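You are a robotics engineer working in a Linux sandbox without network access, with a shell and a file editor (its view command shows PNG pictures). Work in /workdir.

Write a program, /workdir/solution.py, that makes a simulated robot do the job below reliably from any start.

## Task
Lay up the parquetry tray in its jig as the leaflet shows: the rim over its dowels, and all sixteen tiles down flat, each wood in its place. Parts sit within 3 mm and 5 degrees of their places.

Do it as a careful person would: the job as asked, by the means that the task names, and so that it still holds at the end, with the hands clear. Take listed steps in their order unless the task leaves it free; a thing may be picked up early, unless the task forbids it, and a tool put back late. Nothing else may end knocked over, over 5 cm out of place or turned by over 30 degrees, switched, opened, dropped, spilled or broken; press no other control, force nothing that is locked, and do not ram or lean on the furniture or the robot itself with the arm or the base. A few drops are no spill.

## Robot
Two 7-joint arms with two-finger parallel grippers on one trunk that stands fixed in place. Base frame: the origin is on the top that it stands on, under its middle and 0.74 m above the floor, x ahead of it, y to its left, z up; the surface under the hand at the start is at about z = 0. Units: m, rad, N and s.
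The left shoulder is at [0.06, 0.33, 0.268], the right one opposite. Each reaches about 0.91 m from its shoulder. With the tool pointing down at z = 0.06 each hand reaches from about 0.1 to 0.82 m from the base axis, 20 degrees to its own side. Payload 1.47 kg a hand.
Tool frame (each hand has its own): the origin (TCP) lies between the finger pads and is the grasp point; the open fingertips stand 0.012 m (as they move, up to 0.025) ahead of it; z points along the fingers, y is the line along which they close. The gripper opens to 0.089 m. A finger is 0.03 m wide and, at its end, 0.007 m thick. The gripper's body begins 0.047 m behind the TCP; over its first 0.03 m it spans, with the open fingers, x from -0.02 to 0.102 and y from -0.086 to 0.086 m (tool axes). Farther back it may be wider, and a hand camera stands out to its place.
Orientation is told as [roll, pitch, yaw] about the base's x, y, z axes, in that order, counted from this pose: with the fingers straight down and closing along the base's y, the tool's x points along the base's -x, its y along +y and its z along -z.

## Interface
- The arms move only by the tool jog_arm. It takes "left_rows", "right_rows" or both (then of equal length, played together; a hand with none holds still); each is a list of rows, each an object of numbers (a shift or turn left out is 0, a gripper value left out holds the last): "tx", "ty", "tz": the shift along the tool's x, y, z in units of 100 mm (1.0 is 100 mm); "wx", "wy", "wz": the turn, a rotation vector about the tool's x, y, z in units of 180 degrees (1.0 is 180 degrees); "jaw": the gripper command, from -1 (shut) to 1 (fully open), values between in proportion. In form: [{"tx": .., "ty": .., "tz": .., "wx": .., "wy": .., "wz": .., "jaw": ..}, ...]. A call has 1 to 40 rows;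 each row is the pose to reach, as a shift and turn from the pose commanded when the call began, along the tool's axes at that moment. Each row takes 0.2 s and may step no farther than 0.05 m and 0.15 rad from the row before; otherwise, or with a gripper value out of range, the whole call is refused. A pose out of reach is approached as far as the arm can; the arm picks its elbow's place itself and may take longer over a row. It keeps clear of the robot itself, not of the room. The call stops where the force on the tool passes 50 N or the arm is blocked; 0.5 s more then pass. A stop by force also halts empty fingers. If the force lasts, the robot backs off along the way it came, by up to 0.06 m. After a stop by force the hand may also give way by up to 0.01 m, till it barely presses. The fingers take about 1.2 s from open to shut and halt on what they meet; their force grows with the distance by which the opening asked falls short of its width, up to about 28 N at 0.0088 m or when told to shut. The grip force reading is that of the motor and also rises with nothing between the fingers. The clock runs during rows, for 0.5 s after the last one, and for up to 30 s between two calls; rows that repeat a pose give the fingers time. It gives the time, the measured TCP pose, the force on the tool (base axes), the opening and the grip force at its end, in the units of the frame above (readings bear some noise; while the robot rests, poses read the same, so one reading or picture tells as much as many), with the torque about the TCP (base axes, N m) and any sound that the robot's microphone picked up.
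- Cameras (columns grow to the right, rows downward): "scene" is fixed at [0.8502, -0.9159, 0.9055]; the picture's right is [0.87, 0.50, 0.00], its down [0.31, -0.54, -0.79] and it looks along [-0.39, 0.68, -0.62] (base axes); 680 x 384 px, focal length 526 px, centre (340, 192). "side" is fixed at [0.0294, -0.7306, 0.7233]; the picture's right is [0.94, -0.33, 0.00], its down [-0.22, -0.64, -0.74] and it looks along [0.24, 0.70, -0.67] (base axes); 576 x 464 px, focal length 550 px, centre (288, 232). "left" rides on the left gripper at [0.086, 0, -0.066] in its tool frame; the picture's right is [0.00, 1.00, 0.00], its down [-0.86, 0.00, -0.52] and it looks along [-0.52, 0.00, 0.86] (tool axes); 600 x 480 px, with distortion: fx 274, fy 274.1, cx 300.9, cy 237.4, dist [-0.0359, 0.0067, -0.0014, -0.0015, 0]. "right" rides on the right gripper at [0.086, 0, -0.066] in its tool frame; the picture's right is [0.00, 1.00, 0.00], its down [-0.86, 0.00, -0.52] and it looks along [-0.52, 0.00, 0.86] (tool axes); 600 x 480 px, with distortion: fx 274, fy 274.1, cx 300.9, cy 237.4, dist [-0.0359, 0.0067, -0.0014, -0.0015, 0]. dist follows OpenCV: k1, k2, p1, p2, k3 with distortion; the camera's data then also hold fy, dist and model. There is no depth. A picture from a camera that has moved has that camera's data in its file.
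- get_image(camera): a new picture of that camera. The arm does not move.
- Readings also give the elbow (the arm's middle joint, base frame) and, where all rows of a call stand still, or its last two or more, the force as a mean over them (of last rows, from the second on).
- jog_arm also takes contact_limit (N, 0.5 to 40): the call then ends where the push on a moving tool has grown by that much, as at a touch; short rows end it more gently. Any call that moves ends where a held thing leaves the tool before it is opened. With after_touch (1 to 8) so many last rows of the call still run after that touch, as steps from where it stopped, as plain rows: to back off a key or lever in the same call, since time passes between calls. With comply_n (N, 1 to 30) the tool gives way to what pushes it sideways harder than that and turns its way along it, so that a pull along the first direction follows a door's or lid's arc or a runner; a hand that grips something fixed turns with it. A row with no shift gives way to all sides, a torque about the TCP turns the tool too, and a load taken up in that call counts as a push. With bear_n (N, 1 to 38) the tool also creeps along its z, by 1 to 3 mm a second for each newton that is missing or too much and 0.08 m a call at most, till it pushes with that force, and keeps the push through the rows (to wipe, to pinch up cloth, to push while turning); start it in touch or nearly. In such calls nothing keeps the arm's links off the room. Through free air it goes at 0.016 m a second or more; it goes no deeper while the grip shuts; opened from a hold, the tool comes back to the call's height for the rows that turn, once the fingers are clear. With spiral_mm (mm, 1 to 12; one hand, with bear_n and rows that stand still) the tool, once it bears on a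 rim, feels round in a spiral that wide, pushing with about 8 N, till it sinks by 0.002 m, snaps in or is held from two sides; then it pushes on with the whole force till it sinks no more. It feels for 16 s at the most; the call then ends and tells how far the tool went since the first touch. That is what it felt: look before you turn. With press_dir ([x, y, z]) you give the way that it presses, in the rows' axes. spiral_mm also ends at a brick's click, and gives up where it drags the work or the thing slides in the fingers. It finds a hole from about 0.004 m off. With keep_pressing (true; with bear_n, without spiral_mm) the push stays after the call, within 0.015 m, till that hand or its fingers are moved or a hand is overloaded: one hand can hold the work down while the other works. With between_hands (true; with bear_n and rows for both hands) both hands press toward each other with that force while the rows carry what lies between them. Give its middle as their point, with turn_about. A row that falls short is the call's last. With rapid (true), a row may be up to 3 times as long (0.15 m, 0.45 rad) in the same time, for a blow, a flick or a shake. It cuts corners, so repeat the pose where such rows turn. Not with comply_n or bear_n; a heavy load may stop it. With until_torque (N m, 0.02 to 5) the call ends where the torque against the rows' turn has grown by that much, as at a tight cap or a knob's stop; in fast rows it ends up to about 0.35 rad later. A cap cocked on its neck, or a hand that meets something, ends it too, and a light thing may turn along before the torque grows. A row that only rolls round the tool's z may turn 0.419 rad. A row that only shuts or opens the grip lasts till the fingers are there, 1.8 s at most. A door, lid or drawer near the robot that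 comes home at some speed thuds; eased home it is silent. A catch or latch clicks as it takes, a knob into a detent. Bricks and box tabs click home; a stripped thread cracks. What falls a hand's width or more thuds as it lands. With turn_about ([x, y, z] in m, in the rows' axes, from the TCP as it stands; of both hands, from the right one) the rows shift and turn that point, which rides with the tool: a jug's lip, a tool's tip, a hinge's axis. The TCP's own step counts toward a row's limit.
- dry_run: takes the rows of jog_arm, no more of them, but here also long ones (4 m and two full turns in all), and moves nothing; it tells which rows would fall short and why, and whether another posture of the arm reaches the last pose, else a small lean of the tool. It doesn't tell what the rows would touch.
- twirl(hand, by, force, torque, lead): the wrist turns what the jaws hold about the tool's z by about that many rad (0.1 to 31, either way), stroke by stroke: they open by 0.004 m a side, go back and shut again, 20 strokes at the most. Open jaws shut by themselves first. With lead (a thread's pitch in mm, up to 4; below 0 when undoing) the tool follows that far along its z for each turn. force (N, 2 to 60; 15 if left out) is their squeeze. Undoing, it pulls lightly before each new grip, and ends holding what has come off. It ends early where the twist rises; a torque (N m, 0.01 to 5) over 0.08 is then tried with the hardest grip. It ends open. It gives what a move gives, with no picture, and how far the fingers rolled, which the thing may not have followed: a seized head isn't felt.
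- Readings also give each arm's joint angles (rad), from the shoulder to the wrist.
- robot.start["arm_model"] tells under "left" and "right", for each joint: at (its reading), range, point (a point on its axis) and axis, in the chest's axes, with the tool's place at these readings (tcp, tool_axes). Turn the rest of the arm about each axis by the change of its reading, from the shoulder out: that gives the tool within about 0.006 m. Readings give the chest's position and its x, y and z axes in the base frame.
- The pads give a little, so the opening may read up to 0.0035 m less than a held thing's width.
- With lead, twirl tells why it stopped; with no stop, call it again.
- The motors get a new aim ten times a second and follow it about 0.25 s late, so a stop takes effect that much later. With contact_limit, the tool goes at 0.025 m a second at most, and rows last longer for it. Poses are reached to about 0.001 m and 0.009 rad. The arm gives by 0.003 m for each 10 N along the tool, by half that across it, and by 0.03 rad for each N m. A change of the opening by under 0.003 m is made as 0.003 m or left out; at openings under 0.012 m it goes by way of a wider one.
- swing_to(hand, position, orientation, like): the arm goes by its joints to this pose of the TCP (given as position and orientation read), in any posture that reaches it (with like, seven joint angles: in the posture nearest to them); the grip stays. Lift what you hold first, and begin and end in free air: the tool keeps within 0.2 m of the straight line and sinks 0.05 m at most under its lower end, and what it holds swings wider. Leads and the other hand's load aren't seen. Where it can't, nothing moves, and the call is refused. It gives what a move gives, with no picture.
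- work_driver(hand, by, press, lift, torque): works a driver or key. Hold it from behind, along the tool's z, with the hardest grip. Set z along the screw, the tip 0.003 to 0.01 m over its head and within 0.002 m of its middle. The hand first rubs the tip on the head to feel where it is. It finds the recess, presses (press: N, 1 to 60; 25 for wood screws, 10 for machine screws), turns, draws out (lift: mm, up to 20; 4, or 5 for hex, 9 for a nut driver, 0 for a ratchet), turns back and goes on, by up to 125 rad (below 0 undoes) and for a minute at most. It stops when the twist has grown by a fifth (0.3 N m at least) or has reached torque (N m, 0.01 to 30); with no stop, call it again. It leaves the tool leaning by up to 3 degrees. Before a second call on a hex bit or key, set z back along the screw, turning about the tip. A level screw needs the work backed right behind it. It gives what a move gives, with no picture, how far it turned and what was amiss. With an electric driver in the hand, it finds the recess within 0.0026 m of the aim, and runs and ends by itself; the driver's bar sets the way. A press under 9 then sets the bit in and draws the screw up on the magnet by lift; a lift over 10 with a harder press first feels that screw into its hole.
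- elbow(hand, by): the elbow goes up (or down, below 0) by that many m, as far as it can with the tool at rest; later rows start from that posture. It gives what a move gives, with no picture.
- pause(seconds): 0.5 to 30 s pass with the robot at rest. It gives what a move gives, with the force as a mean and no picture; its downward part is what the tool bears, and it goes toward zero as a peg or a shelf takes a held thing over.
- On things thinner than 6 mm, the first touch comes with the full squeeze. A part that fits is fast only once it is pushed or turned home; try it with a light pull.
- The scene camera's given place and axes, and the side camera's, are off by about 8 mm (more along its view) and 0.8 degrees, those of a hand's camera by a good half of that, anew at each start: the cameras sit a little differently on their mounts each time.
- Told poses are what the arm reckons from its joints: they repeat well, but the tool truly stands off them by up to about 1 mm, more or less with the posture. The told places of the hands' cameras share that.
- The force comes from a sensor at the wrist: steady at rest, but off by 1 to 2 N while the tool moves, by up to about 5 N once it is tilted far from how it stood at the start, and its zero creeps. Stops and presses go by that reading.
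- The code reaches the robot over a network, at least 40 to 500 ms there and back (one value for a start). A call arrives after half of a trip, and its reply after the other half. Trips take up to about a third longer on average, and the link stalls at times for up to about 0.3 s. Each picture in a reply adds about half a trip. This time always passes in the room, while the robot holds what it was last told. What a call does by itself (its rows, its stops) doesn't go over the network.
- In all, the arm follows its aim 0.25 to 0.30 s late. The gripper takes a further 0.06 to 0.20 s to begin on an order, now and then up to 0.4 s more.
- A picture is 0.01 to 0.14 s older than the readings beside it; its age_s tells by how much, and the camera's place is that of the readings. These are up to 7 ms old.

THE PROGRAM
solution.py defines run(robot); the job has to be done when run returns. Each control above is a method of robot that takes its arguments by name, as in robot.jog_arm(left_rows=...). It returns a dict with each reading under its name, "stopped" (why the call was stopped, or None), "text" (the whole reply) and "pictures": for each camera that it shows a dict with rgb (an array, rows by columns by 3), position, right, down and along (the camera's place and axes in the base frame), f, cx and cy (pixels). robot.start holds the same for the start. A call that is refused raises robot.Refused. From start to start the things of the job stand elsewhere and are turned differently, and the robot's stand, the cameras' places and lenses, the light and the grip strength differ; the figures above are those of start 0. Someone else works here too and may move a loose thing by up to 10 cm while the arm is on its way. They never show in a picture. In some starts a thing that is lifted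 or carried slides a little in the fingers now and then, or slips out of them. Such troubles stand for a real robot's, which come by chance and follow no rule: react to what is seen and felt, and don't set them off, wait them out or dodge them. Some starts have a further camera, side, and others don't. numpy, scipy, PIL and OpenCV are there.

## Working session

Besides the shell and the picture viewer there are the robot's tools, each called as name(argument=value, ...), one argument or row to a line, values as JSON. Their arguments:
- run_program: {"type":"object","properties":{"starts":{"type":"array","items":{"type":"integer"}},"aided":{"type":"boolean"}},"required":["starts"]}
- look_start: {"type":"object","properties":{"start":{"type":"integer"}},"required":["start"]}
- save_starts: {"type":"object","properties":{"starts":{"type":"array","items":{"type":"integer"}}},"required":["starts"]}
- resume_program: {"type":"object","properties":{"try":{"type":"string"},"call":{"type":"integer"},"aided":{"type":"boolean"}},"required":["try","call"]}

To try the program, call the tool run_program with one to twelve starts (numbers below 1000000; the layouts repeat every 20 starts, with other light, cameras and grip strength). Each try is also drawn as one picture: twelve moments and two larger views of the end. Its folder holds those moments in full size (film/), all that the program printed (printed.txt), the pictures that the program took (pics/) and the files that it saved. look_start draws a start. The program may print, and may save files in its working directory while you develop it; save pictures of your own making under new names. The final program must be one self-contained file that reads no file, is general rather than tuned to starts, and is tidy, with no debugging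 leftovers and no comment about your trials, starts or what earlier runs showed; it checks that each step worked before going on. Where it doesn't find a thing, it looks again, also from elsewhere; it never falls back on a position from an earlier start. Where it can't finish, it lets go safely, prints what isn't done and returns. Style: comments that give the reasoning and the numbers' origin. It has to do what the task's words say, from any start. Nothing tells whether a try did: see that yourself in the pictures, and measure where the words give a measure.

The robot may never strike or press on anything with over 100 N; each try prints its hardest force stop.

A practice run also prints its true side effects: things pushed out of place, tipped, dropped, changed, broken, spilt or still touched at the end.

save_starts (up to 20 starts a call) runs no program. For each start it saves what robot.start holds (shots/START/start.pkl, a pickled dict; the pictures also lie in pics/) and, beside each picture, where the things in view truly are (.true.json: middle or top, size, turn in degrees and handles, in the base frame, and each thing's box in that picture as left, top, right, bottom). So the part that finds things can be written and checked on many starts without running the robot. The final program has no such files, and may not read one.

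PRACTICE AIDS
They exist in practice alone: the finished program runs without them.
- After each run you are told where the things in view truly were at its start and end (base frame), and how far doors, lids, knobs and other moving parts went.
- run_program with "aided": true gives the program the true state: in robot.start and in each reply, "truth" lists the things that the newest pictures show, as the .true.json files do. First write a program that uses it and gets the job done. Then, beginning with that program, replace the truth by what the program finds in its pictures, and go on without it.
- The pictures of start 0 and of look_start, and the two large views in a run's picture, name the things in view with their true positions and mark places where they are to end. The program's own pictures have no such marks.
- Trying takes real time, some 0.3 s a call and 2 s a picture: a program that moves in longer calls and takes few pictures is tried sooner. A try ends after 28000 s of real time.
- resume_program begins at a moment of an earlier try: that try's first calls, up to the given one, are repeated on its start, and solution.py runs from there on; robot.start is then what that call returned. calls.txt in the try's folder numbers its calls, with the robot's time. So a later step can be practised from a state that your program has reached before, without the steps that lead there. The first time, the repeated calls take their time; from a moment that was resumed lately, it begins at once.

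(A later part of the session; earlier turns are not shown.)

run_program(
  starts=[0,4,6,14],
  aided=true,
)

```text
start 0: the program ran to its end; ended at 36 s after 35 calls; force stops 0; side effects: none; picture: runs/004_start0/film.png
truly, at the start (base frame, m): rim rail middle [0.475, 0.18, 0.013], turned -82.0 degrees; rim end middle [0.337, -0.381, 0.013], turned -88.0 degrees; rim rail middle [0.486, -0.01, 0.013], turned -90.0 degrees; rim end middle [0.384, 0.588, 0.013], turned 61.0 degrees; maple tile middle [0.465, 0.342, 0.007], turned -121.0 degrees; maple tile middle [0.386, -0.142, 0.007], turned -61.0 degrees; maple tile middle [0.386, 0.434, 0.007], turned -120.0 degrees; maple tile middle [0.125, -0.135, 0.007], turned -45.0 degrees; maple tile middle [0.307, 0.342, 0.007], turned -120.0 degrees; maple tile middle [0.386, -0.234, 0.007], turned -57.0 degrees; walnut tile middle [0.149, 0.252, 0.007], turned -104.0 degrees; walnut tile middle [0.465, 0.434, 0.007], turned -119.0 degrees; walnut tile middle [0.202, 0.429, 0.007], turned -139.0 degrees; walnut tile middle [0.31, -0.262, 0.007], turned -93.0 degrees; walnut tile middle [0.557, -0.205, 0.007], turned -62.0 degrees; walnut tile middle [0.386, 0.342, 0.007], turned -119.0 degrees
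truly, at the end (base frame, m): rim rail middle [0.475, 0.18, 0.013], turned -82.0 degrees; rim end middle [0.337, -0.381, 0.013], turned -88.0 degrees; rim rail middle [0.486, -0.01, 0.013], turned -90.0 degrees; rim end middle [0.384, 0.588, 0.013], turned 61.0 degrees; maple tile middle [0.465, 0.342, 0.007], turned -121.0 degrees; maple tile middle [0.386, -0.142, 0.007], turned -61.0 degrees; maple tile middle [0.386, 0.434, 0.007], turned -120.0 degrees; maple tile middle [0.125, -0.135, 0.007], turned -45.0 degrees; maple tile middle [0.307, 0.342, 0.007], turned -120.0 degrees; maple tile middle [0.386, -0.234, 0.007], turned -57.0 degrees; walnut tile middle [0.149, 0.252, 0.007], turned -104.0 degrees; walnut tile middle [0.465, 0.434, 0.007], turned -119.0 degrees; walnut tile middle [0.202, 0.429, 0.007], turned -139.0 degrees; walnut tile middle [0.31, -0.262, 0.007], turned -93.0 degrees; walnut tile middle [0.557, -0.205, 0.007], turned -62.0 degrees; walnut tile middle [0.386, 0.342, 0.007], turned -119.0 degrees
87 None 10.4
left go [0.283  0.0778 0.1741] [0.  0.  0.8] err [18.3 98.3 49.5] [0.002, 0.096, 0.796] [-1.618, -2.021, 0.627, 2.396, 1.127, 2.618, 3.061] 0.0887 None 12.0
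left go [0.2891 0.1165 0.2099] [0.  0.3 1.6] err [12.7 67.  19.7] [0.014, 0.143, 0.909] [-1.731, -2.018, 0.588, 2.365, 1.087, 2.698, 3.058] 0.0527 None 13.1
left go [0.2915 0.0836 0.1557] [0.  0.  2.4] err [ 10.1 100.2  73.8] [0.016, 0.143, 0.918] [-1.731, -2.018, 0.588, 2.367, 1.086, 2.7, 3.063] 0.0 None 14.6
left go [0.2876 0.085  0.1838] [0.   0.1  3.14] err [14.  98.8 45.6] [0.016, 0.143, 0.918] [-1.731, -2.018, 0.588, 2.367, 1.086, 2.698, 3.065] 0.0445 None 16.0
left go [0.2601 0.085  0.0981] [0.   0.1  3.14] err [ 42.  100.7 129.5] [0.016, 0.143, 0.918] [-1.733, -2.021, 0.593, 2.372, 1.089, 2.697, 3.061] 0.0445 None 16.9
left go [0.3  0.33 0.25] [0.   0.   3.14] err [   4.  -145.9  -21.1] [0.016, 0.143, 0.916] [-1.737, -2.018, 0.592, 2.363, 1.094, 2.698, 3.067] 0.0445 None 17.8
left go [0.25 0.6  0.25] [0.   0.   3.14] err [  53.9 -415.9  -21.2] [0.016, 0.143, 0.918] [-1.737, -2.018, 0.592, 2.365, 1.096, 2.698, 3.067] 0.0445 None 18.6
right go [0.3193 0.085  0.2298] [0.  0.3 0. ] err [  1.5 -91.2  12.5] [0.0, 0.29, 0.0] [1.073, -0.028, -0.288, 2.014, 0.199, 1.367, -2.417] 0.0887 None 22.0
j7 -2.417 -1
right go [0.283  0.0922 0.1741] [ 0.   0.  -0.8] err [ 37.2 -97.5  68.4] [0.0, 0.29, -0.009] [1.073, -0.03, -0.286, 2.016, 0.201, 1.365, -2.409] 0.0887 None 23.7
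right go [0.2891 0.0535 0.2099] [ 0.   0.3 -1.6] err [ 72.5 -81.8  57.3] [-0.235, 0.492, -0.899] [0.922, 0.054, -0.391, 1.897, 0.457, 1.534, -1.871] 0.0527 None 26.0
right go [0.2915 0.0864 0.1557] [ 0.   0.  -2.4] err [ 33.8 -89.8  65.5] [-0.286, -0.005, -1.606] [1.018, 0.002, -0.237, 2.042, 0.211, 1.307, -0.833] 0.0 None 28.3
right go [0.2876 0.085  0.1838] [ 0.    0.1  -3.14] err [ 43.2 -92.1  65. ] [-0.209, -0.1, -2.344] [0.979, -0.098, -0.206, 2.079, 0.197, 1.267, -0.082] 0.0449 None 30.4
right go [0.2601 0.085  0.0981] [ 0.    0.1  -3.14] err [  44.4 -104.7  102.8] [-0.21, -0.099, -2.342] [1.087, -0.15, -0.283, 2.274, 0.188, 1.115, -0.07] 0.0449 None 31.5
right go [ 0.3  -0.33  0.25] [ 0.    0.   -3.14] err [357.5  47.1   3.1] [-0.213, -0.197, -2.328] [0.234, 0.92, -0.503, 0.616, 0.386, 1.953, -0.843] 0.0449 None 34.6
right go [ 0.25 -0.6   0.25] [ 0.    0.   -3.14] err [413.3 306.7   1.2] [-0.213, -0.197, -2.328] [0.141, 1.016, -0.408, 0.421, 0.349, 2.025, -0.815] 0.0449 None 35.6
real 1798350748.03837 74.01214241981506

start 4: the program ran to its end; ended at 52 s after 36 calls; force stops 0; side effects: none; picture: runs/004_start4/film.png
truly, at the start (base frame, m): rim rail middle [0.487, 0.107, 0.013], turned -111.0 degrees; rim end middle [0.221, -0.483, 0.013], turned -72.0 degrees; rim rail middle [0.477, -0.094, 0.013], turned -82.0 degrees; rim end middle [0.231, 0.463, 0.013], turned 89.0 degrees; maple tile middle [0.465, 0.242, 0.007], turned -121.0 degrees; maple tile middle [0.381, -0.229, 0.007], turned -78.0 degrees; maple tile middle [0.386, 0.334, 0.007], turned -120.0 degrees; maple tile middle [0.185, -0.233, 0.007], turned -68.0 degrees; maple tile middle [0.307, 0.242, 0.007], turned -120.0 degrees; maple tile middle [0.386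, -0.334, 0.007], turned -57.0 degrees; walnut tile middle [0.127, 0.207, 0.007], turned -111.0 degrees; walnut tile middle [0.474, 0.366, 0.007], turned -153.0 degrees; walnut tile middle [0.166, 0.339, 0.007], turned -134.0 degrees; walnut tile middle [0.307, -0.339, 0.007], turned -65.0 degrees; walnut tile middle [0.551, -0.283, 0.007], turned -71.0 degrees; walnut tile middle [0.386, 0.242, 0.007], turned -119.0 degrees
truly, at the end (base frame, m): rim rail middle [0.487, 0.107, 0.013], turned -111.0 degrees; rim end middle [0.221, -0.483, 0.013], turned -72.0 degrees; rim rail middle [0.477, -0.094, 0.013], turned -82.0 degrees; rim end middle [0.231, 0.463, 0.013], turned 89.0 degrees; maple tile middle [0.465, 0.242, 0.007], turned -121.0 degrees; maple tile middle [0.381, -0.229, 0.007], turned -78.0 degrees; maple tile middle [0.386, 0.334, 0.007], turned -120.0 degrees; maple tile middle [0.185, -0.233, 0.007], turned -68.0 degrees; maple tile middle [0.307, 0.242, 0.007], turned -120.0 degrees; maple tile middle [0.386, -0.334, 0.007], turned -57.0 degrees; walnut tile middle [0.127, 0.207, 0.007], turned -111.0 degrees; walnut tile middle [0.474, 0.366, 0.007], turned -153.0 degrees; walnut tile middle [0.166, 0.339, 0.007], turned -134.0 degrees; walnut tile middle [0.307, -0.339, 0.007], turned -65.0 degrees; walnut tile middle [0.551, -0.283, 0.007], turned -71.0 degrees; walnut tile middle [0.386, 0.242, 0.007], turned -119.0 degrees
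2.388 -1
left go [0.283  0.0137 0.1741] [ 0.   0.  -0.8] err [-0.8 -0.2  0. ] [0.0, -0.004, -0.8] [2.053, -0.421, -1.033, 2.41, -0.433, 0.998, -2.635] 0.0887 None 16.3
left go [ 0.2891 -0.025   0.2099] [ 0.   0.3 -1.6] err [-0.1  0.1  0.3] [-0.004, 0.298, -1.601] [2.92, -0.822, -1.463, 1.922, -0.803, 1.707, -3.061] 0.0527 None 19.2
left go [0.2915 0.0079 0.1557] [ 0.   0.  -2.4] err [ -3.4 -18.   30.8] [0.0, 0.172, -1.934] [3.061, -1.714, -1.018, 2.084, -1.4, 2.293, -3.06] 0.0 None 21.2
left go [0.2876 0.0065 0.1838] [ 0.    0.1  -3.14] err [ -0.5 -16.    3.5] [0.002, 0.173, -1.937] [3.06, -1.71, -1.018, 2.089, -1.396, 2.292, -3.06] 0.0445 None 23.1
left go [0.2601 0.0065 0.0981] [ 0.    0.1  -3.14] err [ 23.  -24.5  45.6] [-0.003, 0.176, -1.936] [3.06, -1.808, -1.087, 2.131, -1.504, 2.279, -3.061] 0.0445 None 24.7
left go [0.3  0.33 0.25] [ 0.    0.   -3.14] err [-309.5 -205.8   48.3] [0.0, 0.077, -1.936] [2.824, -1.075, -0.532, 2.473, -0.424, 1.731, -2.567] 0.0445 None 27.8
left go [0.25 0.6  0.25] [ 0.    0.   -3.14] err [-529.5 -426.2   44.6] [0.0, 0.077, -1.934] [2.667, -0.309, 0.009, 2.154, 0.056, 1.354, -2.414] 0.0445 None 30.1
right go [0.3193 0.0065 0.2298] [0.  0.3 0. ] err [-0.   0.3  0.1] [-0.002, 0.298, 0.002] [1.084, 0.014, -0.284, 2.004, 0.22, 1.342, -2.417] 0.0887 None 33.3
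j7 -2.417 -1
right go [0.283  0.0137 0.1741] [ 0.   0.  -0.8] err [-0.  -0.3 -0.3] [0.002, -0.002, -0.801] [1.093, -0.133, -0.094, 2.351, -0.017, 0.922, -1.332] 0.0887 None 36.1
right go [ 0.2891 -0.025   0.2099] [ 0.   0.3 -1.6] err [ 0.4 -0.2 -0. ] [0.003, 0.304, -1.6] [1.014, -0.45, -0.166, 2.604, 0.169, 0.752, -0.794] 0.0527 None 39.0
right go [0.2915 0.0079 0.1557] [ 0.   0.  -2.4] err [ 0.   0.4 -0.4] [-0.003, -0.002, -2.4] [0.848, -0.101, 0.119, 2.375, 0.019, 0.867, 0.213] 0.0 None 41.8
right go [0.2876 0.0065 0.1838] [ 0.    0.1  -3.14] err [-0.   0.2  0.2] [0.0, 0.103, -3.14] [0.784, -0.201, 0.225, 2.4, -0.054, 0.883, 1.037] 0.0445 None 44.4
right go [0.2601 0.0065 0.0981] [ 0.    0.1  -3.14] err [-0.5  0.4 -0.5] [0.0, 0.101, -3.138] [0.787, -0.068, 0.283, 2.55, -0.122, 0.613, 1.164] 0.0445 None 46.4
right go [ 0.3  -0.33  0.25] [ 0.    0.   -3.14] err [-0.4 -0.3  0.2] [-0.002, 0.002, -3.137] [0.469, -0.923, -0.347, 2.649, -0.279, 1.389, 0.3] 0.0445 None 49.6
right go [ 0.25 -0.6   0.25] [ 0.    0.   -3.14] err [ 0.   0.1 -0.2] [-0.002, 0.002, -3.137] [0.295, -0.969, -0.913, 2.384, -0.71, 1.504, -0.286] 0.0445 None 52.0
real 1798350747.4582696 93.84150505065918

start 6: the program ran to its end; ended at 60 s after 36 calls; force stops 0; side effects: none; picture: runs/004_start6/film.png
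truly, at the start (base frame, m): rim rail middle [0.454, 0.088, 0.013], turned -96.0 degrees; rim end middle [0.32, -0.481, 0.013], turned -77.0 degrees; rim rail middle [0.492, -0.108, 0.013], turned -85.0 degrees; rim end middle [0.284, 0.465, 0.013], turned 92.0 degrees; maple tile middle [0.465, 0.242, 0.007], turned -121.0 degrees; maple tile middle [0.386, -0.242, 0.007], turned -61.0 degrees; maple tile middle [0.386, 0.334, 0.007], turned -120.0 degrees; maple tile middle [0.142, -0.238, 0.007], turned -86.0 degrees; maple tile middle [0.308, 0.218, 0.007], turned -113.0 degrees; maple tile middle [0.386, -0.334, 0.007], turned -57.0 degrees; walnut tile middle [0.104, 0.138, 0.007], turned -133.0 degrees; walnut tile middle [0.563, 0.32, 0.007], turned -87.0 degrees; walnut tile middle [0.182, 0.287, 0.007], turned -121.0 degrees; walnut tile middle [0.23, -0.233, 0.007], turned -75.0 degrees; walnut tile middle [0.517, -0.352, 0.007], turned -56.0 degrees; walnut tile middle [0.386, 0.242, 0.007], turned -119.0 degrees
truly, at the end (base frame, m): rim rail middle [0.454, 0.088, 0.013], turned -96.0 degrees; rim end middle [0.32, -0.481, 0.013], turned -77.0 degrees; rim rail middle [0.492, -0.108, 0.013], turned -85.0 degrees; rim end middle [0.284, 0.465, 0.013], turned 92.0 degrees; maple tile middle [0.465, 0.242, 0.007], turned -121.0 degrees; maple tile middle [0.386, -0.242, 0.007], turned -61.0 degrees; maple tile middle [0.386, 0.334, 0.007], turned -120.0 degrees; maple tile middle [0.142, -0.238, 0.007], turned -86.0 degrees; maple tile middle [0.308, 0.218, 0.007], turned -113.0 degrees; maple tile middle [0.386, -0.334, 0.007], turned -57.0 degrees; walnut tile middle [0.104, 0.138, 0.007], turned -133.0 degrees; walnut tile middle [0.563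, 0.32, 0.007], turned -87.0 degrees; walnut tile middle [0.182, 0.287, 0.007], turned -121.0 degrees; walnut tile middle [0.23, -0.233, 0.007], turned -75.0 degrees; walnut tile middle [0.517, -0.352, 0.007], turned -56.0 degrees; walnut tile middle [0.386, 0.242, 0.007], turned -119.0 degrees
.   0.  -0.8] err [0.4 0.1 0.6] [-0.002, -0.003, -0.801] [2.197, -0.417, -1.148, 2.361, -0.452, 1.005, -2.606] 0.0888 None 18.4
left go [ 0.2891 -0.0415  0.2099] [ 0.   0.3 -1.6] err [ 0.  -0.3  0.1] [-0.002, 0.297, -1.597] [2.995, -0.819, -1.511, 1.866, -0.803, 1.707, -3.058] 0.0529 None 21.7
left go [ 0.2915 -0.0086  0.1557] [ 0.   0.  -2.4] err [ -2.9 -18.8  32.7] [-0.002, 0.176, -1.911] [3.06, -1.6, -1.087, 2.026, -1.356, 2.19, -3.061] 0.0 None 24.1
left go [ 0.2876 -0.01    0.1838] [ 0.    0.1  -3.14] err [ -0.3 -16.3   4.6] [0.0, 0.178, -1.911] [3.058, -1.599, -1.089, 2.032, -1.353, 2.19, -3.058] 0.0444 None 26.5
left go [ 0.2601 -0.01    0.0981] [ 0.    0.1  -3.14] err [ 19.8 -35.9   2.3] [0.0, 0.178, -1.913] [3.06, -1.745, -1.248, 2.098, -1.548, 2.115, -3.06] 0.0444 None 28.9
left go [0.3  0.33 0.25] [ 0.    0.   -3.14] err [-330.5 -234.3    4.2] [0.003, 0.076, -1.914] [2.843, -0.965, -0.641, 2.534, -0.476, 1.545, -2.564] 0.0444 None 32.6
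left go [0.25 0.6  0.25] [ 0.    0.   -3.14] err [-5.514e+02 -4.598e+02  2.000e-01] [0.002, 0.076, -1.914] [2.681, -0.173, -0.047, 2.152, 0.044, 1.222, -2.436] 0.0444 None 35.1
right go [ 0.3193 -0.01    0.2298] [0.  0.3 0. ] err [-0.4  0.  -0.1] [-0.005, 0.298, -0.002] [1.171, -0.026, -0.391, 2.046, 0.201, 1.342, -2.426] 0.0888 None 38.2
j7 -2.426 -1
right go [ 0.283  -0.0028  0.1741] [ 0.   0.  -0.8] err [-0.3  0.1  0.2] [0.003, 0.0, -0.799] [1.143, -0.183, -0.166, 2.398, -0.038, 0.92, -1.339] 0.0888 None 41.5
right go [ 0.2891 -0.0415  0.2099] [ 0.   0.3 -1.6] err [ 0.  -0.3 -0.1] [0.0, 0.302, -1.602] [1.037, -0.504, -0.222, 2.637, 0.127, 0.77, -0.792] 0.0529 None 44.7
right go [ 0.2915 -0.0086  0.1557] [ 0.   0.  -2.4] err [-0.3 -0.2 -0.2] [0.004, 0.002, -2.398] [0.864, -0.148, 0.084, 2.424, 0.012, 0.864, 0.195] 0.0 None 47.9
right go [ 0.2876 -0.01    0.1838] [ 0.    0.1  -3.14] err [-0.1 -0.2  0.4] [0.0, 0.099, -3.14] [0.778, -0.25, 0.206, 2.445, -0.04, 0.885, 1.004] 0.044 None 50.9
right go [ 0.2601 -0.01    0.0981] [ 0.    0.1  -3.14] err [ 0.1  0.  -0.4] [0.0, 0.098, -3.138] [0.778, -0.115, 0.269, 2.601, -0.096, 0.606, 1.121] 0.044 None 53.3
right go [ 0.3  -0.33  0.25] [ 0.    0.   -3.14] err [-0.4 -0.2 -0.1] [0.002, -0.002, -3.137] [0.482, -0.922, -0.354, 2.648, -0.286, 1.395, 0.309] 0.044 None 56.9
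right go [ 0.25 -0.6   0.25] [ 0.    0.   -3.14] err [-0.1 -0.5  0.2] [0.003, -0.002, -3.138] [0.298, -0.969, -0.913, 2.382, -0.716, 1.508, -0.281] 0.044 None 59.5
real 1798350746.3021355 101.43192672729492

start 14: the program ran to its end; ended at 36 s after 35 calls; force stops 0; side effects: none; picture: runs/004_start14/film.png
truly, at the start (base frame, m): rim rail middle [0.414, 0.332, 0.013], turned -92.0 degrees; rim end middle [0.341, -0.246, 0.013], turned -122.0 degrees; rim rail middle [0.424, 0.146, 0.013], turned -104.0 degrees; rim end middle [0.21, 0.749, 0.013], turned 101.0 degrees; maple tile middle [0.415, 0.492, 0.007], turned -121.0 degrees; maple tile middle [0.336, 0.008, 0.007], turned -61.0 degrees; maple tile middle [0.336, 0.584, 0.007], turned -120.0 degrees; maple tile middle [0.117, 0.034, 0.007], turned -22.0 degrees; maple tile middle [0.257, 0.484, 0.007], turned -117.0 degrees; maple tile middle [0.336, -0.084, 0.007], turned -57.0 degrees; walnut tile middle [0.102, 0.464, 0.007], turned -132.0 degrees; walnut tile middle [0.434, 0.626, 0.007], turned -88.0 degrees; walnut tile middle [0.143, 0.615, 0.007], turned -109.0 degrees; walnut tile middle [0.257, -0.084, 0.007], turned -62.0 degrees; walnut tile middle [0.415, -0.084, 0.007], turned -62.0 degrees; walnut tile middle [0.336, 0.492, 0.007], turned -119.0 degrees
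truly, at the end (base frame, m): rim rail middle [0.414, 0.332, 0.013], turned -92.0 degrees; rim end middle [0.341, -0.246, 0.013], turned -122.0 degrees; rim rail middle [0.424, 0.146, 0.013], turned -104.0 degrees; rim end middle [0.21, 0.749, 0.013], turned 101.0 degrees; maple tile middle [0.415, 0.492, 0.007], turned -121.0 degrees; maple tile middle [0.336, 0.008, 0.007], turned -61.0 degrees; maple tile middle [0.336, 0.584, 0.007], turned -120.0 degrees; maple tile middle [0.117, 0.034, 0.007], turned -22.0 degrees; maple tile middle [0.257, 0.484, 0.007], turned -117.0 degrees; maple tile middle [0.336, -0.084, 0.007], turned -57.0 degrees; walnut tile middle [0.102, 0.464, 0.007], turned -132.0 degrees; walnut tile middle [0.434, 0.626, 0.007], turned -88.0 degrees; walnut tile middle [0.143, 0.615, 0.007], turned -109.0 degrees; walnut tile middle [0.257, -0.084, 0.007], turned -62.0 degrees; walnut tile middle [0.415, -0.084, 0.007], turned -62.0 degrees; walnut tile middle [0.336, 0.492, 0.007], turned -119.0 degrees
o [0.223  0.2318 0.1741] [0.  0.  0.8] err [36.4 34.  43.1] [-0.004, 0.087, 0.798] [-1.618, -1.969, 0.653, 2.599, 0.878, 2.442, 2.751] 0.0888 None 12.9
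left go [0.2291 0.2705 0.2099] [0.  0.3 1.6] err [31.3 -4.2  8.3] [-0.004, 0.089, 0.81] [-1.625, -1.963, 0.653, 2.595, 0.876, 2.442, 2.759] 0.0528 None 14.3
left go [0.2315 0.2376 0.1557] [0.  0.  2.4] err [27.7 27.8 59.4] [-0.003, 0.079, 0.847] [-1.627, -1.99, 0.646, 2.608, 0.883, 2.452, 2.794] 0.0 None 15.7
left go [0.2276 0.239  0.1838] [0.   0.1  3.14] err [33.6 31.2 55.1] [0.04, 0.15, 1.503] [-2.019, -2.021, 0.489, 2.498, 0.754, 2.691, 3.065] 0.0445 None 17.6
left go [0.2001 0.239  0.0981] [0.   0.1  3.14] err [ 61.1  32.6 139.7] [0.042, 0.152, 1.501] [-2.019, -2.021, 0.494, 2.501, 0.757, 2.688, 3.061] 0.0445 None 18.4
left go [0.3  0.33 0.25] [0.   0.   3.14] err [-37.  -60.1  -9.1] [0.042, 0.152, 1.501] [-2.023, -2.014, 0.489, 2.489, 0.757, 2.691, 3.067] 0.0445 None 19.3
left go [0.25 0.6  0.25] [0.   0.   3.14] err [  13.  -330.1   -9.2] [0.042, 0.152, 1.501] [-2.023, -2.014, 0.489, 2.489, 0.757, 2.691, 3.067] 0.0445 None 20.1
right go [0.2593 0.239  0.2298] [0.  0.3 0. ] err [  30.3 -282.2   30. ] [-0.002, 0.283, 0.0] [1.079, -0.211, -0.281, 2.147, 0.145, 1.398, -2.372] 0.0888 None 22.6
j7 -2.372 -1
right go [0.223  0.2462 0.1741] [ 0.   0.  -0.8] err [  65.4 -289.9   84.4] [-0.002, 0.271, -0.019] [1.077, -0.225, -0.274, 2.166, 0.14, 1.379, -2.347] 0.0888 None 23.4
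right go [0.2291 0.2075 0.2099] [ 0.   0.3 -1.6] err [  99.5 -274.7   74.5] [-0.218, 0.485, -0.904] [0.913, -0.148, -0.384, 2.058, 0.382, 1.527, -1.827] 0.0528 None 25.7
right go [0.2315 0.2404 0.1557] [ 0.   0.  -2.4] err [  68.1 -286.1   89.9] [-0.272, 0.078, -1.512] [0.901, -0.216, -0.157, 2.206, 0.204, 1.318, -0.958] 0.0 None 27.8
right go [0.2276 0.239  0.1838] [ 0.    0.1  -3.14] err [  78.  -290.1   89. ] [-0.25, -0.033, -2.25] [0.86, -0.305, -0.136, 2.224, 0.206, 1.299, -0.222] 0.0445 None 29.8
right go [0.2001 0.239  0.0981] [ 0.    0.1  -3.14] err [  65.4 -307.4   95.8] [-0.25, -0.033, -2.248] [0.862, -0.384, -0.099, 2.524, 0.234, 1.075, -0.237] 0.0445 None 31.3
right go [ 0.3  -0.33  0.25] [ 0.    0.   -3.14] err [392.8  35.3 -62.1] [-0.251, -0.106, -2.23] [0.082, 1.143, -0.319, 0.365, 0.358, 1.916, -0.915] 0.0445 None 35.3
right go [ 0.25 -0.6   0.25] [ 0.    0.   -3.14] err [443.6 304.1 -62.9] [-0.25, -0.106, -2.23] [0.082, 1.134, -0.316, 0.384, 0.351, 1.904, -0.92] 0.0445 None 36.1
real 1798350749.9514153 77.49249076843262
```

View /workdir/runs/004_start4/film.png

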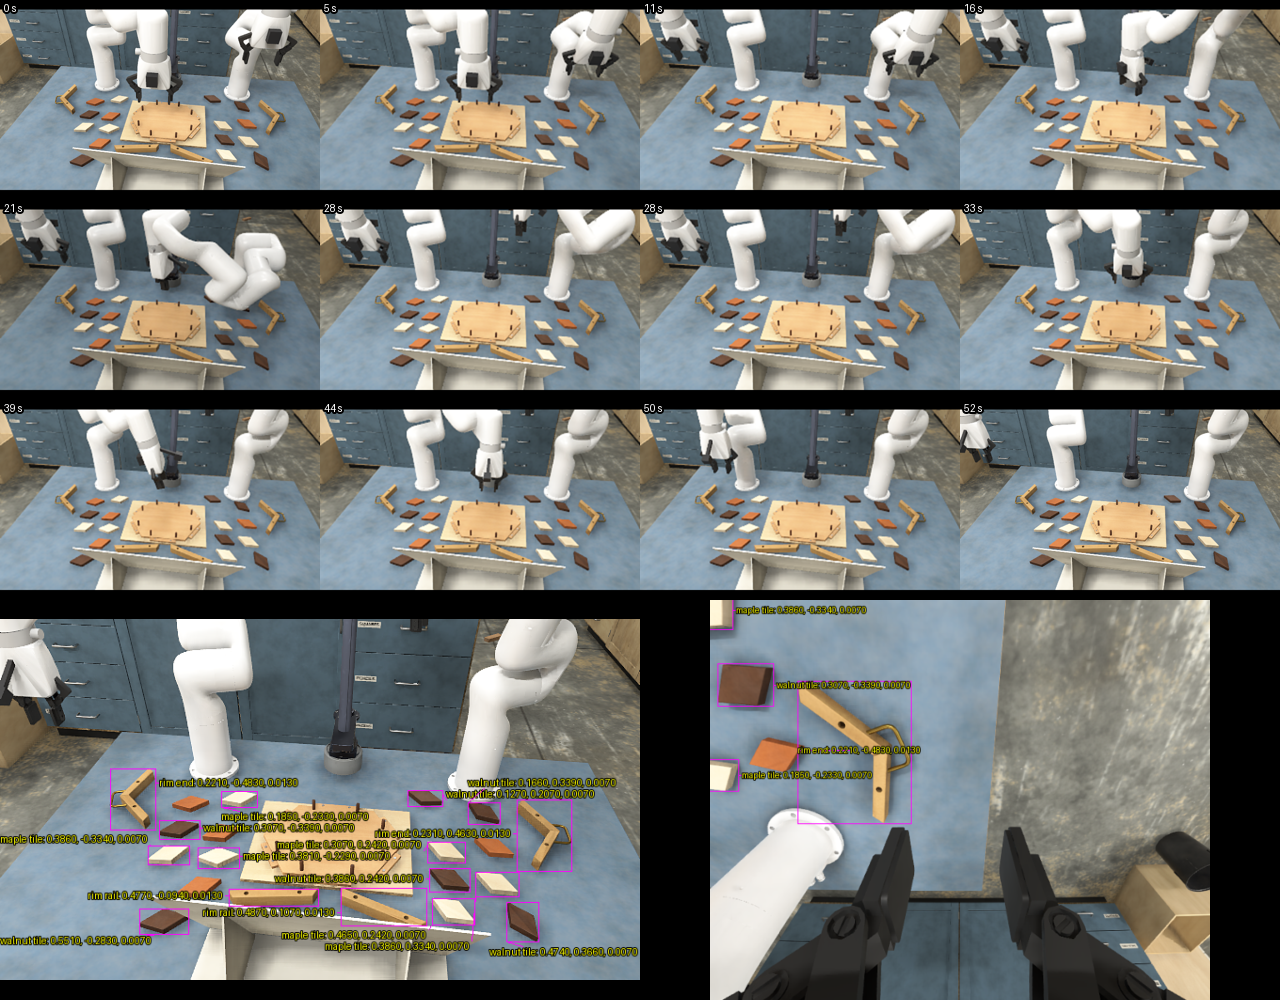

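```bash
cd /workdir; ls runs/004_start4 runs/004_start4/film; python3 - <<'E'
import json,glob,numpy as np
rows=[]
for i in range(20):
    T=json.load(open(f'/workdir/shots/{i}/pics/000_scene.true.json'))['things']
    S={}
    for f in glob.glob(f'/workdir/shots/{i}/pics/*.true.json'):
        for t in json.load(open(f))['things']: S[tuple(t['centre'])]=t
    for c,t in S.items():
        dl=np.hypot(c[0]-.06,c[1]-.33); dr=np.hypot(c[0]-.06,c[1]+.33)
        if min(dl,dr)<0.22: rows.append((round(min(dl,dr),3),round(max(dl,dr),3),i,t['name'][:7],c[:2],t['yaw']))
for r in sorted(rows): print(r)
E
```

```text
runs/004_start4:
calls.txt
film
film.png
log.pkl
pics
printed.txt
solution.py

runs/004_start4/film:
00_0s.png
01_5s.png
02_11s.png
03_16s.png
04_21s.png
05_28s.png
06_28s.png
07_33s.png
08_39s.png
09_44s.png
10_50s.png
11_52s.png
(np.float64(0.103), np.float64(0.665), 3, 'maple t', (0.163, -0.327), -87.0)
(np.float64(0.106), np.float64(0.677), 4, 'walnut ', (0.166, 0.339), -134.0)
(np.float64(0.109), np.float64(0.657), 18, 'maple t', (0.168, -0.318), -83.0)
(np.float64(0.113), np.float64(0.692), 19, 'walnut ', (0.171, 0.353), -144.0)
(np.float64(0.117), np.float64(0.617), 9, 'walnut ', (0.165, 0.278), -104.0)
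(np.float64(0.118), np.float64(0.589), 0, 'walnut ', (0.149, 0.252), -104.0)
(np.float64(0.119), np.float64(0.677), 5, 'maple t', (0.179, -0.336), -47.0)
(np.float64(0.123), np.float64(0.574), 6, 'maple t', (0.142, -0.238), -86.0)
(np.float64(0.123), np.float64(0.679), 15, 'walnut ', (0.183, 0.338), -149.0)
(np.float64(0.125), np.float64(0.669), 11, 'maple t', (0.185, -0.327), -71.0)
(np.float64(0.127), np.float64(0.572), 1, 'walnut ', (0.145, 0.236), -139.0)
(np.float64(0.129), np.float64(0.629), 6, 'walnut ', (0.182, 0.287), -121.0)
(np.float64(0.13), np.float64(0.586), 3, 'walnut ', (0.16, 0.247), -106.0)
(np.float64(0.131), np.float64(0.585), 5, 'walnut ', (0.16, 0.246), -116.0)
(np.float64(0.132), np.float64(0.549), 7, 'maple t', (0.124, -0.215), -54.0)
(np.float64(0.134), np.float64(0.683), 8, 'maple t', (0.194, -0.34), -70.0)
(np.float64(0.135), np.float64(0.537), 2, 'walnut ', (0.11, 0.205), -105.0)
(np.float64(0.138), np.float64(0.543), 15, 'maple t', (0.126, -0.209), -87.0)
(np.float64(0.138), np.float64(0.57), 13, 'walnut ', (0.157, 0.232), -140.0)
(np.float64(0.139), np.float64(0.567), 8, 'walnut ', (0.156, 0.229), -116.0)
(np.float64(0.14), np.float64(0.541), 4, 'walnut ', (0.127, 0.207), -111.0)
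(np.float64(0.14), np.float64(0.681), 7, 'walnut ', (0.2, 0.336), -113.0)
(np.float64(0.14), np.float64(0.795), 14, 'walnut ', (0.102, 0.464), -132.0)
(np.float64(0.141), np.float64(0.571), 18, 'walnut ', (0.161, 0.232), -140.0)
(np.float64(0.143), np.float64(0.673), 17, 'walnut ', (0.203, 0.328), -132.0)
(np.float64(0.144), np.float64(0.591), 9, 'maple t', (0.179, -0.249), -25.0)
(np.float64(0.145), np.float64(0.547), 15, 'walnut ', (0.142, 0.211), -120.0)
(np.float64(0.148), np.float64(0.558), 7, 'walnut ', (0.158, 0.219), -126.0)
(np.float64(0.149), np.float64(0.52), 16, 'maple t', (0.106, -0.188), -53.0)
(np.float64(0.15), np.float64(0.621), 10, 'walnut ', (0.2, 0.275), -80.0)
(np.float64(0.152), np.float64(0.646), 2, 'walnut ', (0.209, 0.299), -109.0)
(np.float64(0.154), np.float64(0.685), 1, 'walnut ', (0.214, 0.337), -115.0)
(np.float64(0.157), np.float64(0.572), 13, 'maple t', (0.18, -0.229), -69.0)
(np.float64(0.158), np.float64(0.577), 4, 'maple t', (0.185, -0.233), -68.0)
(np.float64(0.159), np.float64(0.551), 17, 'maple t', (0.166, -0.211), -88.0)
(np.float64(0.16), np.float64(0.685), 13, 'walnut ', (0.22, 0.336), -131.0)
(np.float64(0.161), np.float64(0.572), 19, 'walnut ', (0.184, 0.228), -112.0)
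(np.float64(0.162), np.float64(0.577), 19, 'maple t', (0.189, -0.232), -48.0)
(np.float64(0.163), np.float64(0.764), 12, 'walnut ', (0.195, 0.422), -125.0)
(np.float64(0.165), np.float64(0.664), 12, 'walnut ', (0.224, 0.313), -100.0)
(np.float64(0.167), np.float64(0.566), 17, 'walnut ', (0.187, 0.222), -157.0)
(np.float64(0.173), np.float64(0.492), 16, 'walnut ', (0.095, 0.161), -118.0)
(np.float64(0.173), np.float64(0.772), 0, 'walnut ', (0.202, 0.429), -139.0)
(np.float64(0.188), np.float64(0.578), 1, 'maple t', (0.217, -0.226), -83.0)
(np.float64(0.188), np.float64(0.608), 16, 'walnut ', (0.231, 0.253), -111.0)
(np.float64(0.196), np.float64(0.588), 6, 'walnut ', (0.23, -0.233), -75.0)
(np.float64(0.197), np.float64(0.47), 6, 'walnut ', (0.104, 0.138), -133.0)
(np.float64(0.199), np.float64(0.572), 11, 'walnut ', (0.225, 0.218), -104.0)
(np.float64(0.203), np.float64(0.478), 2, 'maple t', (0.137, -0.142), -56.0)
(np.float64(0.204), np.float64(0.49), 10, 'walnut ', (0.156, 0.15), -98.0)
(np.float64(0.206), np.float64(0.47), 0, 'maple t', (0.125, -0.135), -45.0)
(np.float64(0.206), np.float64(0.471), 11, 'walnut ', (0.129, 0.136), -124.0)
(np.float64(0.207), np.float64(0.465), 9, 'walnut ', (0.118, 0.131), -121.0)
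(np.float64(0.215), np.float64(0.458), 3, 'walnut ', (0.121, 0.124), -94.0)
(np.float64(0.216), np.float64(0.456), 10, 'maple t', (0.12, -0.122), -42.0)
(np.float64(0.217), np.float64(0.811), 4, 'rim end', (0.231, 0.463), 89.0)
```

```bash
cd /workdir; cat > kin.py <<'E'
import numpy as np, pickle
from scipy.spatial.transform import Rotation as Rot
R0=np.diag([-1.,1,-1])
def rot(rpy): return Rot.from_euler('xyz',rpy).as_matrix()@R0
def expm(w):
    t=np.linalg.norm(w)
    if t<1e-12: return np.eye(3)
    k=w/t; K=np.array([[0,-k[2],k[1]],[k[2],0,-k[0]],[-k[1],k[0],0]])
    return np.eye(3)+np.sin(t)*K+(1-np.cos(t))*K@K
class Kin:
    def __init__(s,start,h):
        m=start['arm_model'][h]; c=np.array(start['chest position'])
        s.at=np.array(m['at']); s.P=np.array(m['point'])+c; s.A=np.array(m['axis']); s.A/=np.linalg.norm(s.A,axis=1)[:,None]
        s.tcp=np.array(m['tcp'])+c; s.R=np.array(m['tool_axes']).T; s.lim=np.array(m['range'])
    def fk(s,q):
        R=np.eye(3); t=np.zeros(3); P=[];A=[]
        for i in range(7):
            P.append(R@s.P[i]+t); A.append(R@s.A[i])
            Ri=expm(s.A[i]*(q[i]-s.at[i])); t=t+R@(s.P[i]-Ri@s.P[i]); R=R@Ri
        return R@s.tcp+t,R@s.R,np.array(P),np.array(A)
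    def ik(s,q,p,R,it=20,W=np.ones(7)):
        q=q.copy()
        for _ in range(it):
            p0,R0_,P,A=s.fk(q)
            e=np.r_[p-p0,Rot.from_matrix(R@R0_.T).as_rotvec()]
            if np.abs(e).max()<1e-5: break
            J=np.vstack([np.cross(A,p0-P).T,A.T])*W
            q+=W*(J.T@np.linalg.solve(J@J.T+1e-6*np.eye(6),e))
        return q
if __name__=='__main__':
    import re
    np.set_printoptions(precision=3,suppress=True,linewidth=200)
    st=pickle.load(open('shots/4/start.pkl','rb'))
    for h in('left','right'):
        K=Kin(st,h); p,R,P,A=K.fk(np.zeros(7)); print(h,p,R,P,A,sep='\n')
    K=Kin(st,'right'); q=K.at.copy(); p=np.array(st['right_position']); o=np.zeros(3)
    for l in open('runs/004_start4/printed.txt'):
        if not l.startswith('right go'): continue
        b=re.findall(r'\[(.*?)\]',l); v=[np.array([float(x) for x in re.split('[ ,]+',t.strip())]) for t in b]
        for f in np.linspace(0,1,30)[1:]: q=K.ik(q,p+f*(v[0]-p),rot(o+f*(v[1]-o)))
        p,o=v[0],v[1]; print(q,v[4]); q=v[4].copy()
E
python3 kin.py
```

```text
left
[-0.041  0.33   1.15 ]
[[-1.  0.  0.]
 [-0. -1. -0.]
 [ 0. -0.  1.]]
[[ 0.06   0.33   0.268]
 [ 0.06   0.33   0.268]
 [ 0.06   0.33   0.561]
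 [ 0.113  0.33   0.561]
 [ 0.035  0.33   0.903]
 [ 0.035  0.33   0.903]
 [-0.041  0.33   1.   ]]
[[ 0.  0. -1.]
 [ 0.  1.  0.]
 [-0. -0. -1.]
 [-0.  1.  0.]
 [ 0.  0. -1.]
 [-0.  1.  0.]
 [-0.  0. -1.]]
right
[-0.041 -0.33   1.15 ]
[[-1. -0.  0.]
 [ 0. -1. -0.]
 [ 0. -0.  1.]]
[[ 0.06  -0.33   0.268]
 [ 0.06  -0.33   0.268]
 [ 0.06  -0.33   0.561]
 [ 0.112 -0.33   0.561]
 [ 0.035 -0.33   0.903]
 [ 0.035 -0.33   0.903]
 [-0.041 -0.33   1.   ]]
[[ 0.  0.  1.]
 [ 0.  1.  0.]
 [-0. -0.  1.]
 [ 0.  1. -0.]
 [ 0.  0.  1.]
 [ 0.  1.  0.]
 [ 0. -0.  1.]]
[ 0.33  -0.26   0.245  2.071  0.194  1.538 -2.609] [ 0.328 -0.267  0.246  2.079  0.195  1.532 -2.611]
[ 0.063 -0.474 -0.261  2.237 -0.156  1.615 -3.284] [ 0.581 -0.606 -0.641  2.225 -0.328  1.679 -3.061]
[ 0.965  0.014 -0.166  2.003  0.221  1.343 -2.417] [ 1.084  0.014 -0.284  2.004  0.22   1.342 -2.417]
[ 1.112 -0.133 -0.114  2.348 -0.019  0.925 -1.332] [ 1.093 -0.133 -0.094  2.351 -0.017  0.922 -1.332]
[ 0.967 -0.445 -0.12   2.598  0.2    0.762 -0.819] [ 1.014 -0.45  -0.166  2.604  0.169  0.752 -0.794]
[ 0.867 -0.104  0.101  2.377  0.014  0.868  0.218] [ 0.848 -0.101  0.119  2.375  0.019  0.867  0.213]
[ 0.795 -0.199  0.214  2.398 -0.055  0.886  1.037] [ 0.784 -0.201  0.225  2.4   -0.054  0.883  1.037]
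[ 0.796 -0.07   0.271  2.55  -0.119  0.615  1.162] [ 0.787 -0.068  0.283  2.55  -0.122  0.613  1.164]
[ 0.455 -0.916 -0.337  2.648 -0.27   1.388  0.294] [ 0.469 -0.923 -0.347  2.649 -0.279  1.389  0.3  ]
[ 0.286 -0.957 -0.909  2.385 -0.703  1.497 -0.29 ] [ 0.295 -0.969 -0.913  2.384 -0.71   1.504 -0.286]
```

```bash
cd /workdir; cat > explib.py <<'E'
import numpy as np, time, pickle, os
from scipy.spatial.transform import Rotation as Rot
R0=np.diag([-1.,1,-1])
def rot(rpy): return Rot.from_euler('xyz',rpy).as_matrix()@R0
def rpy(R): return Rot.from_matrix(R@R0).as_euler('xyz')
def ypl(yaw,pitch=0,lean=(0,0)): return Rot.from_rotvec([lean[0],lean[1],0]).as_matrix()@rot([0,pitch,yaw])
def expm(w): return Rot.from_rotvec(w).as_matrix()
LOG=[]; F=open('out.txt','w')
def out(*a): print(*a,file=F,flush=True)
class Kin:
    def __init__(s,start,h):
        m=start['arm_model'][h]; c=np.array(start['chest position'])
        s.at=np.array(m['at']); s.P=np.array(m['point'])+c; s.A=np.array(m['axis']); s.A/=np.linalg.norm(s.A,axis=1)[:,None]
        s.tcp=np.array(m['tcp'])+c; s.R=np.array(m['tool_axes']).T; s.lim=np.array(m['range'])
    def fk(s,q):
        R=np.eye(3); t=np.zeros(3); P=[];A=[]
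        for i in range(7):
            P.append(R@s.P[i]+t); A.append(R@s.A[i])
            Ri=expm(s.A[i]*(q[i]-s.at[i])); t=t+R@(s.P[i]-Ri@s.P[i]); R=R@Ri
        return R@s.tcp+t,R@s.R,np.array(P),np.array(A)
    def ik(s,q,p,R,it=60):
        q=q.copy()
        for _ in range(it):
            p0,R0_,P,A=s.fk(q)
            e=np.r_[p-p0,Rot.from_matrix(R@R0_.T).as_rotvec()]
            if np.abs(e).max()<1e-5: break
            J=np.vstack([np.cross(A,p0-P).T,A.T])
            d=J.T@np.linalg.solve(J@J.T+1e-5*np.eye(6),e); q+=d/max(1,np.abs(d).max()/0.3)
        return q
def row(d,w,jaw=None):
    r=dict(zip(['tx','ty','tz','wx','wy','wz'],[float(v) for v in list(d*10)+list(w/np.pi)]))
    if jaw is not None: r['jaw']=float(jaw)
    return r
class Arm:
    def __init__(s,robot,name):
        s.r=robot; s.n=name; s.sync(robot.start); s.K=Kin(robot.start,name); s.sg=1 if name=='left' else -1
        s.base=np.array([0.06,0.33*s.sg])
    def sync(s,rep):
        s.rep=rep; s.p=np.array(rep[s.n+'_position']); s.R=rot(rep[s.n+'_orientation'])
    def show(s,tag,p,R):
        rep=s.rep
        out(s.n,tag,np.round(p,4),'err',((np.array(rep[s.n+'_position'])-p)*1000).round(1),(Rot.from_matrix(rot(rep[s.n+'_orientation'])@R.T).as_rotvec()*1000).round(0),rep[s.n+'_joint angles'],rep[s.n+'_finger_gap'],rep[s.n+'_ft_force'],rep['stopped'],rep['time_s'])
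    def like(s,p,R):
        d=np.array(p[:2])-s.base; az=np.arctan2(d[1],d[0]); yaw=np.arctan2(-R[0,1],R[1,1])
        psi=(az-yaw)%(2*np.pi)-np.pi
        q=np.array([-s.sg*az,0,0,2.0,0,1.14,-s.sg*psi])
        return s.K.ik(q,np.array(p),R)
    def swing(s,p,R):
        q=s.like(p,R)
        try: rep=s.r.swing_to(hand=s.n,position=[float(v) for v in p],orientation=[float(v) for v in rpy(R)],like=[float(v) for v in q])
        except s.r.Refused as e:
            out('REFUSED',p,q.round(2),e); return False
        s.rep=rep; s.p=np.array(p); s.R=R; s.show('swing '+str(q.round(2)),p,R); return True
    def go(s,p,R=None,jaw=None,hold=1,step=0.045,**kw):
        p=np.array(p,float); R=s.R if R is None else R
        d=s.R.T@(p-s.p); w=Rot.from_matrix(s.R.T@R).as_rotvec()
        n=int(max(1,np.ceil(max(np.linalg.norm(d)/step,np.linalg.norm(w)/0.14))))
        rep=s.r.jog_arm(**{s.n+'_rows':[row(d*i/n,w*i/n,jaw) for i in list(range(1,n+1))+[n]*hold]},**kw)
        s.p=p; s.R=R; s.rep=rep; s.show('go',p,R)
        if rep['stopped'] or np.linalg.norm(np.array(rep[s.n+'_position'])-p)>0.003:
            out(rep['text']); out({k:v for k,v in rep.items() if k not in('text','truth') and not k.startswith(('left_','right_'))}); s.sync(rep)
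        return rep
    def dry(s,poses):
        rows=[row(s.R.T@(np.array(p)-s.p),Rot.from_matrix(s.R.T@R).as_rotvec()) for p,R in poses]
        try: return s.r.dry_run(**{s.n+'_rows':rows})['text']
        except s.r.Refused as e: return 'REFUSED '+str(e)
    def pic(s,tag,cam=None):
        r=s.r.get_image(camera=cam or s.n)
        LOG.append(dict(tag=tag,hand=s.n,cmd=(s.p.copy(),s.R.copy()),rep={k:v for k,v in s.rep.items() if k not in('pictures','truth')},pic=r['pictures'][cam or s.n],truth=r.get('truth')))
    def lookpose(s,target,dist,pitch,yaw):
        R=rot([0,pitch,yaw]); cam=np.array([0.086,0,-0.066]); ax=np.array([-0.40,0,0.917])
        return np.array(target)-R@(cam+ax*dist),R
E
cat > body.py <<'E'
def run(robot):
    L=Arm(robot,'left'); R=Arm(robot,'right'); D=np.radians
    L.swing([0.06,0.70,0.25],ypl(D(270)))
    R.swing([0.28,0.20,0.15],ypl(D(250)))
    R.pic('side','side'); R.pic('scene','scene')
    out('--- other arm near left base')
    for az in (-60,-30,0,20):
      for psi in (60,90,135,180,225,270,300):
        yaw=D(80+psi); poses=[]
        u=np.array([np.cos(D(az)),np.sin(D(az)),0]); b=np.array([0.06,0.33,0.03])
        poses.append(([0.28,0.2,0.1],ypl((yaw+D(250))/2)))
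        poses.append((b+0.2*u,ypl(yaw)))
        for r in np.arange(0.19,0.085,-0.01): poses.append((b+r*u,ypl(yaw)))
        out(az,psi,R.dry(poses)[:260])
    R.swing([0.36,-0.33,0.12],ypl(D(180)))
    out('--- own arm near base')
    for lean in (0,15,30):
      for psi in (45,90,135,180,225,270):
        yaw=D(psi); b=np.array([0.06,-0.33,0.03]); u=np.array([1.,0,0]); ln=(0,D(lean))
        poses=[([0.36,-0.33,0.1],ypl((yaw+D(180))/2)),(b+0.28*u,ypl(yaw,0,ln))]
        for r in np.arange(0.27,0.085,-0.01): poses.append((b+r*u,ypl(yaw,0,ln)))
        out(lean,psi,R.dry(poses)[:260])
    out('--- near pole')
    R.swing([0.28,-0.05,0.12],ypl(D(230)))
    for y in (0,-0.06):
      for psi in (60,135,180,225,300):
        yaw=D(60+psi)
        poses=[([0.28,-0.05,0.1],ypl((yaw+D(230))/2)),([0.22,y,0.03],ypl(yaw))]
        for r in np.arange(0.21,0.05,-0.01): poses.append(([r,y,0.03],ypl(yaw)))
        out(y,psi,R.dry(poses)[:260])
    out('--- small steps')
    p=np.array([0.29,0.0,0.07]); R.go(p); R.pic('step')
    for d in ([0.3,0,0],[0.3,0,0],[0.3,0,0],[-0.3,0,0],[-0.3,0,0],[0,0.3,0],[0,0.3,0],[0,-0.3,0],[0,0,-0.3],[0,0,-0.3],[0,0,0.3],[0,0,-10],[0,0,10],[5,5,0],[-5,-5,0],[0,0,0]):
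        p=p+np.array(d)/1000; R.go(p); R.pic('step')
    for y in (0.3,0.6,0.9,0.6,0.3,0):
        R.go(p,ypl(D(230+y))); R.pic('step')
    out('--- touch')
    for jaw in (1,0.3,0,-0.5,-1):
        R.go([0.29,0,0.07],jaw=jaw,hold=5); R.pic('jaw')
        R.go([0.29,0,0.05]); R.go([0.29,0,0.015],contact_limit=3)
        out(robot.pause(seconds=0.5)['text'])
    R.go([0.29,0,0.07])
    pickle.dump(LOG,open('log.pkl','wb'))
E
cat explib.py body.py > solution.py
```

```text
(no output)
```

run_program(
  starts=[4],
)

```text
start 4: the program ran to its end; ended at 99 s after 134 calls; force stops 0; side effects: none; picture: runs/005_start4/film.png
truly, at the start (base frame, m): rim rail middle [0.487, 0.107, 0.013], turned -111.0 degrees; rim end middle [0.221, -0.483, 0.013], turned -72.0 degrees; rim rail middle [0.477, -0.094, 0.013], turned -82.0 degrees; rim end middle [0.231, 0.463, 0.013], turned 89.0 degrees; maple tile middle [0.465, 0.242, 0.007], turned -121.0 degrees; maple tile middle [0.381, -0.229, 0.007], turned -78.0 degrees; maple tile middle [0.386, 0.334, 0.007], turned -120.0 degrees; maple tile middle [0.185, -0.233, 0.007], turned -68.0 degrees; maple tile middle [0.307, 0.242, 0.007], turned -120.0 degrees; maple tile middle [0.386, -0.334, 0.007], turned -57.0 degrees; walnut tile middle [0.127, 0.207, 0.007], turned -111.0 degrees; walnut tile middle [0.474, 0.366, 0.007], turned -153.0 degrees; walnut tile middle [0.166, 0.339, 0.007], turned -134.0 degrees; walnut tile middle [0.307, -0.339, 0.007], turned -65.0 degrees; walnut tile middle [0.551, -0.283, 0.007], turned -71.0 degrees; walnut tile middle [0.386, 0.242, 0.007], turned -119.0 degrees
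truly, at the end (base frame, m): rim rail middle [0.487, 0.107, 0.013], turned -111.0 degrees; rim end middle [0.221, -0.483, 0.013], turned -72.0 degrees; rim rail middle [0.477, -0.094, 0.013], turned -82.0 degrees; rim end middle [0.231, 0.463, 0.013], turned 89.0 degrees; maple tile middle [0.465, 0.242, 0.007], turned -121.0 degrees; maple tile middle [0.381, -0.229, 0.007], turned -78.0 degrees; maple tile middle [0.386, 0.334, 0.007], turned -120.0 degrees; maple tile middle [0.185, -0.233, 0.007], turned -68.0 degrees; maple tile middle [0.307, 0.242, 0.007], turned -120.0 degrees; maple tile middle [0.386, -0.334, 0.007], turned -57.0 degrees; walnut tile middle [0.127, 0.207, 0.007], turned -111.0 degrees; walnut tile middle [0.474, 0.366, 0.007], turned -153.0 degrees; walnut tile middle [0.166, 0.339, 0.007], turned -134.0 degrees; walnut tile middle [0.307, -0.339, 0.007], turned -65.0 degrees; walnut tile middle [0.551, -0.283, 0.007], turned -71.0 degrees; walnut tile middle [0.386, 0.242, 0.007], turned -119.0 degrees
```

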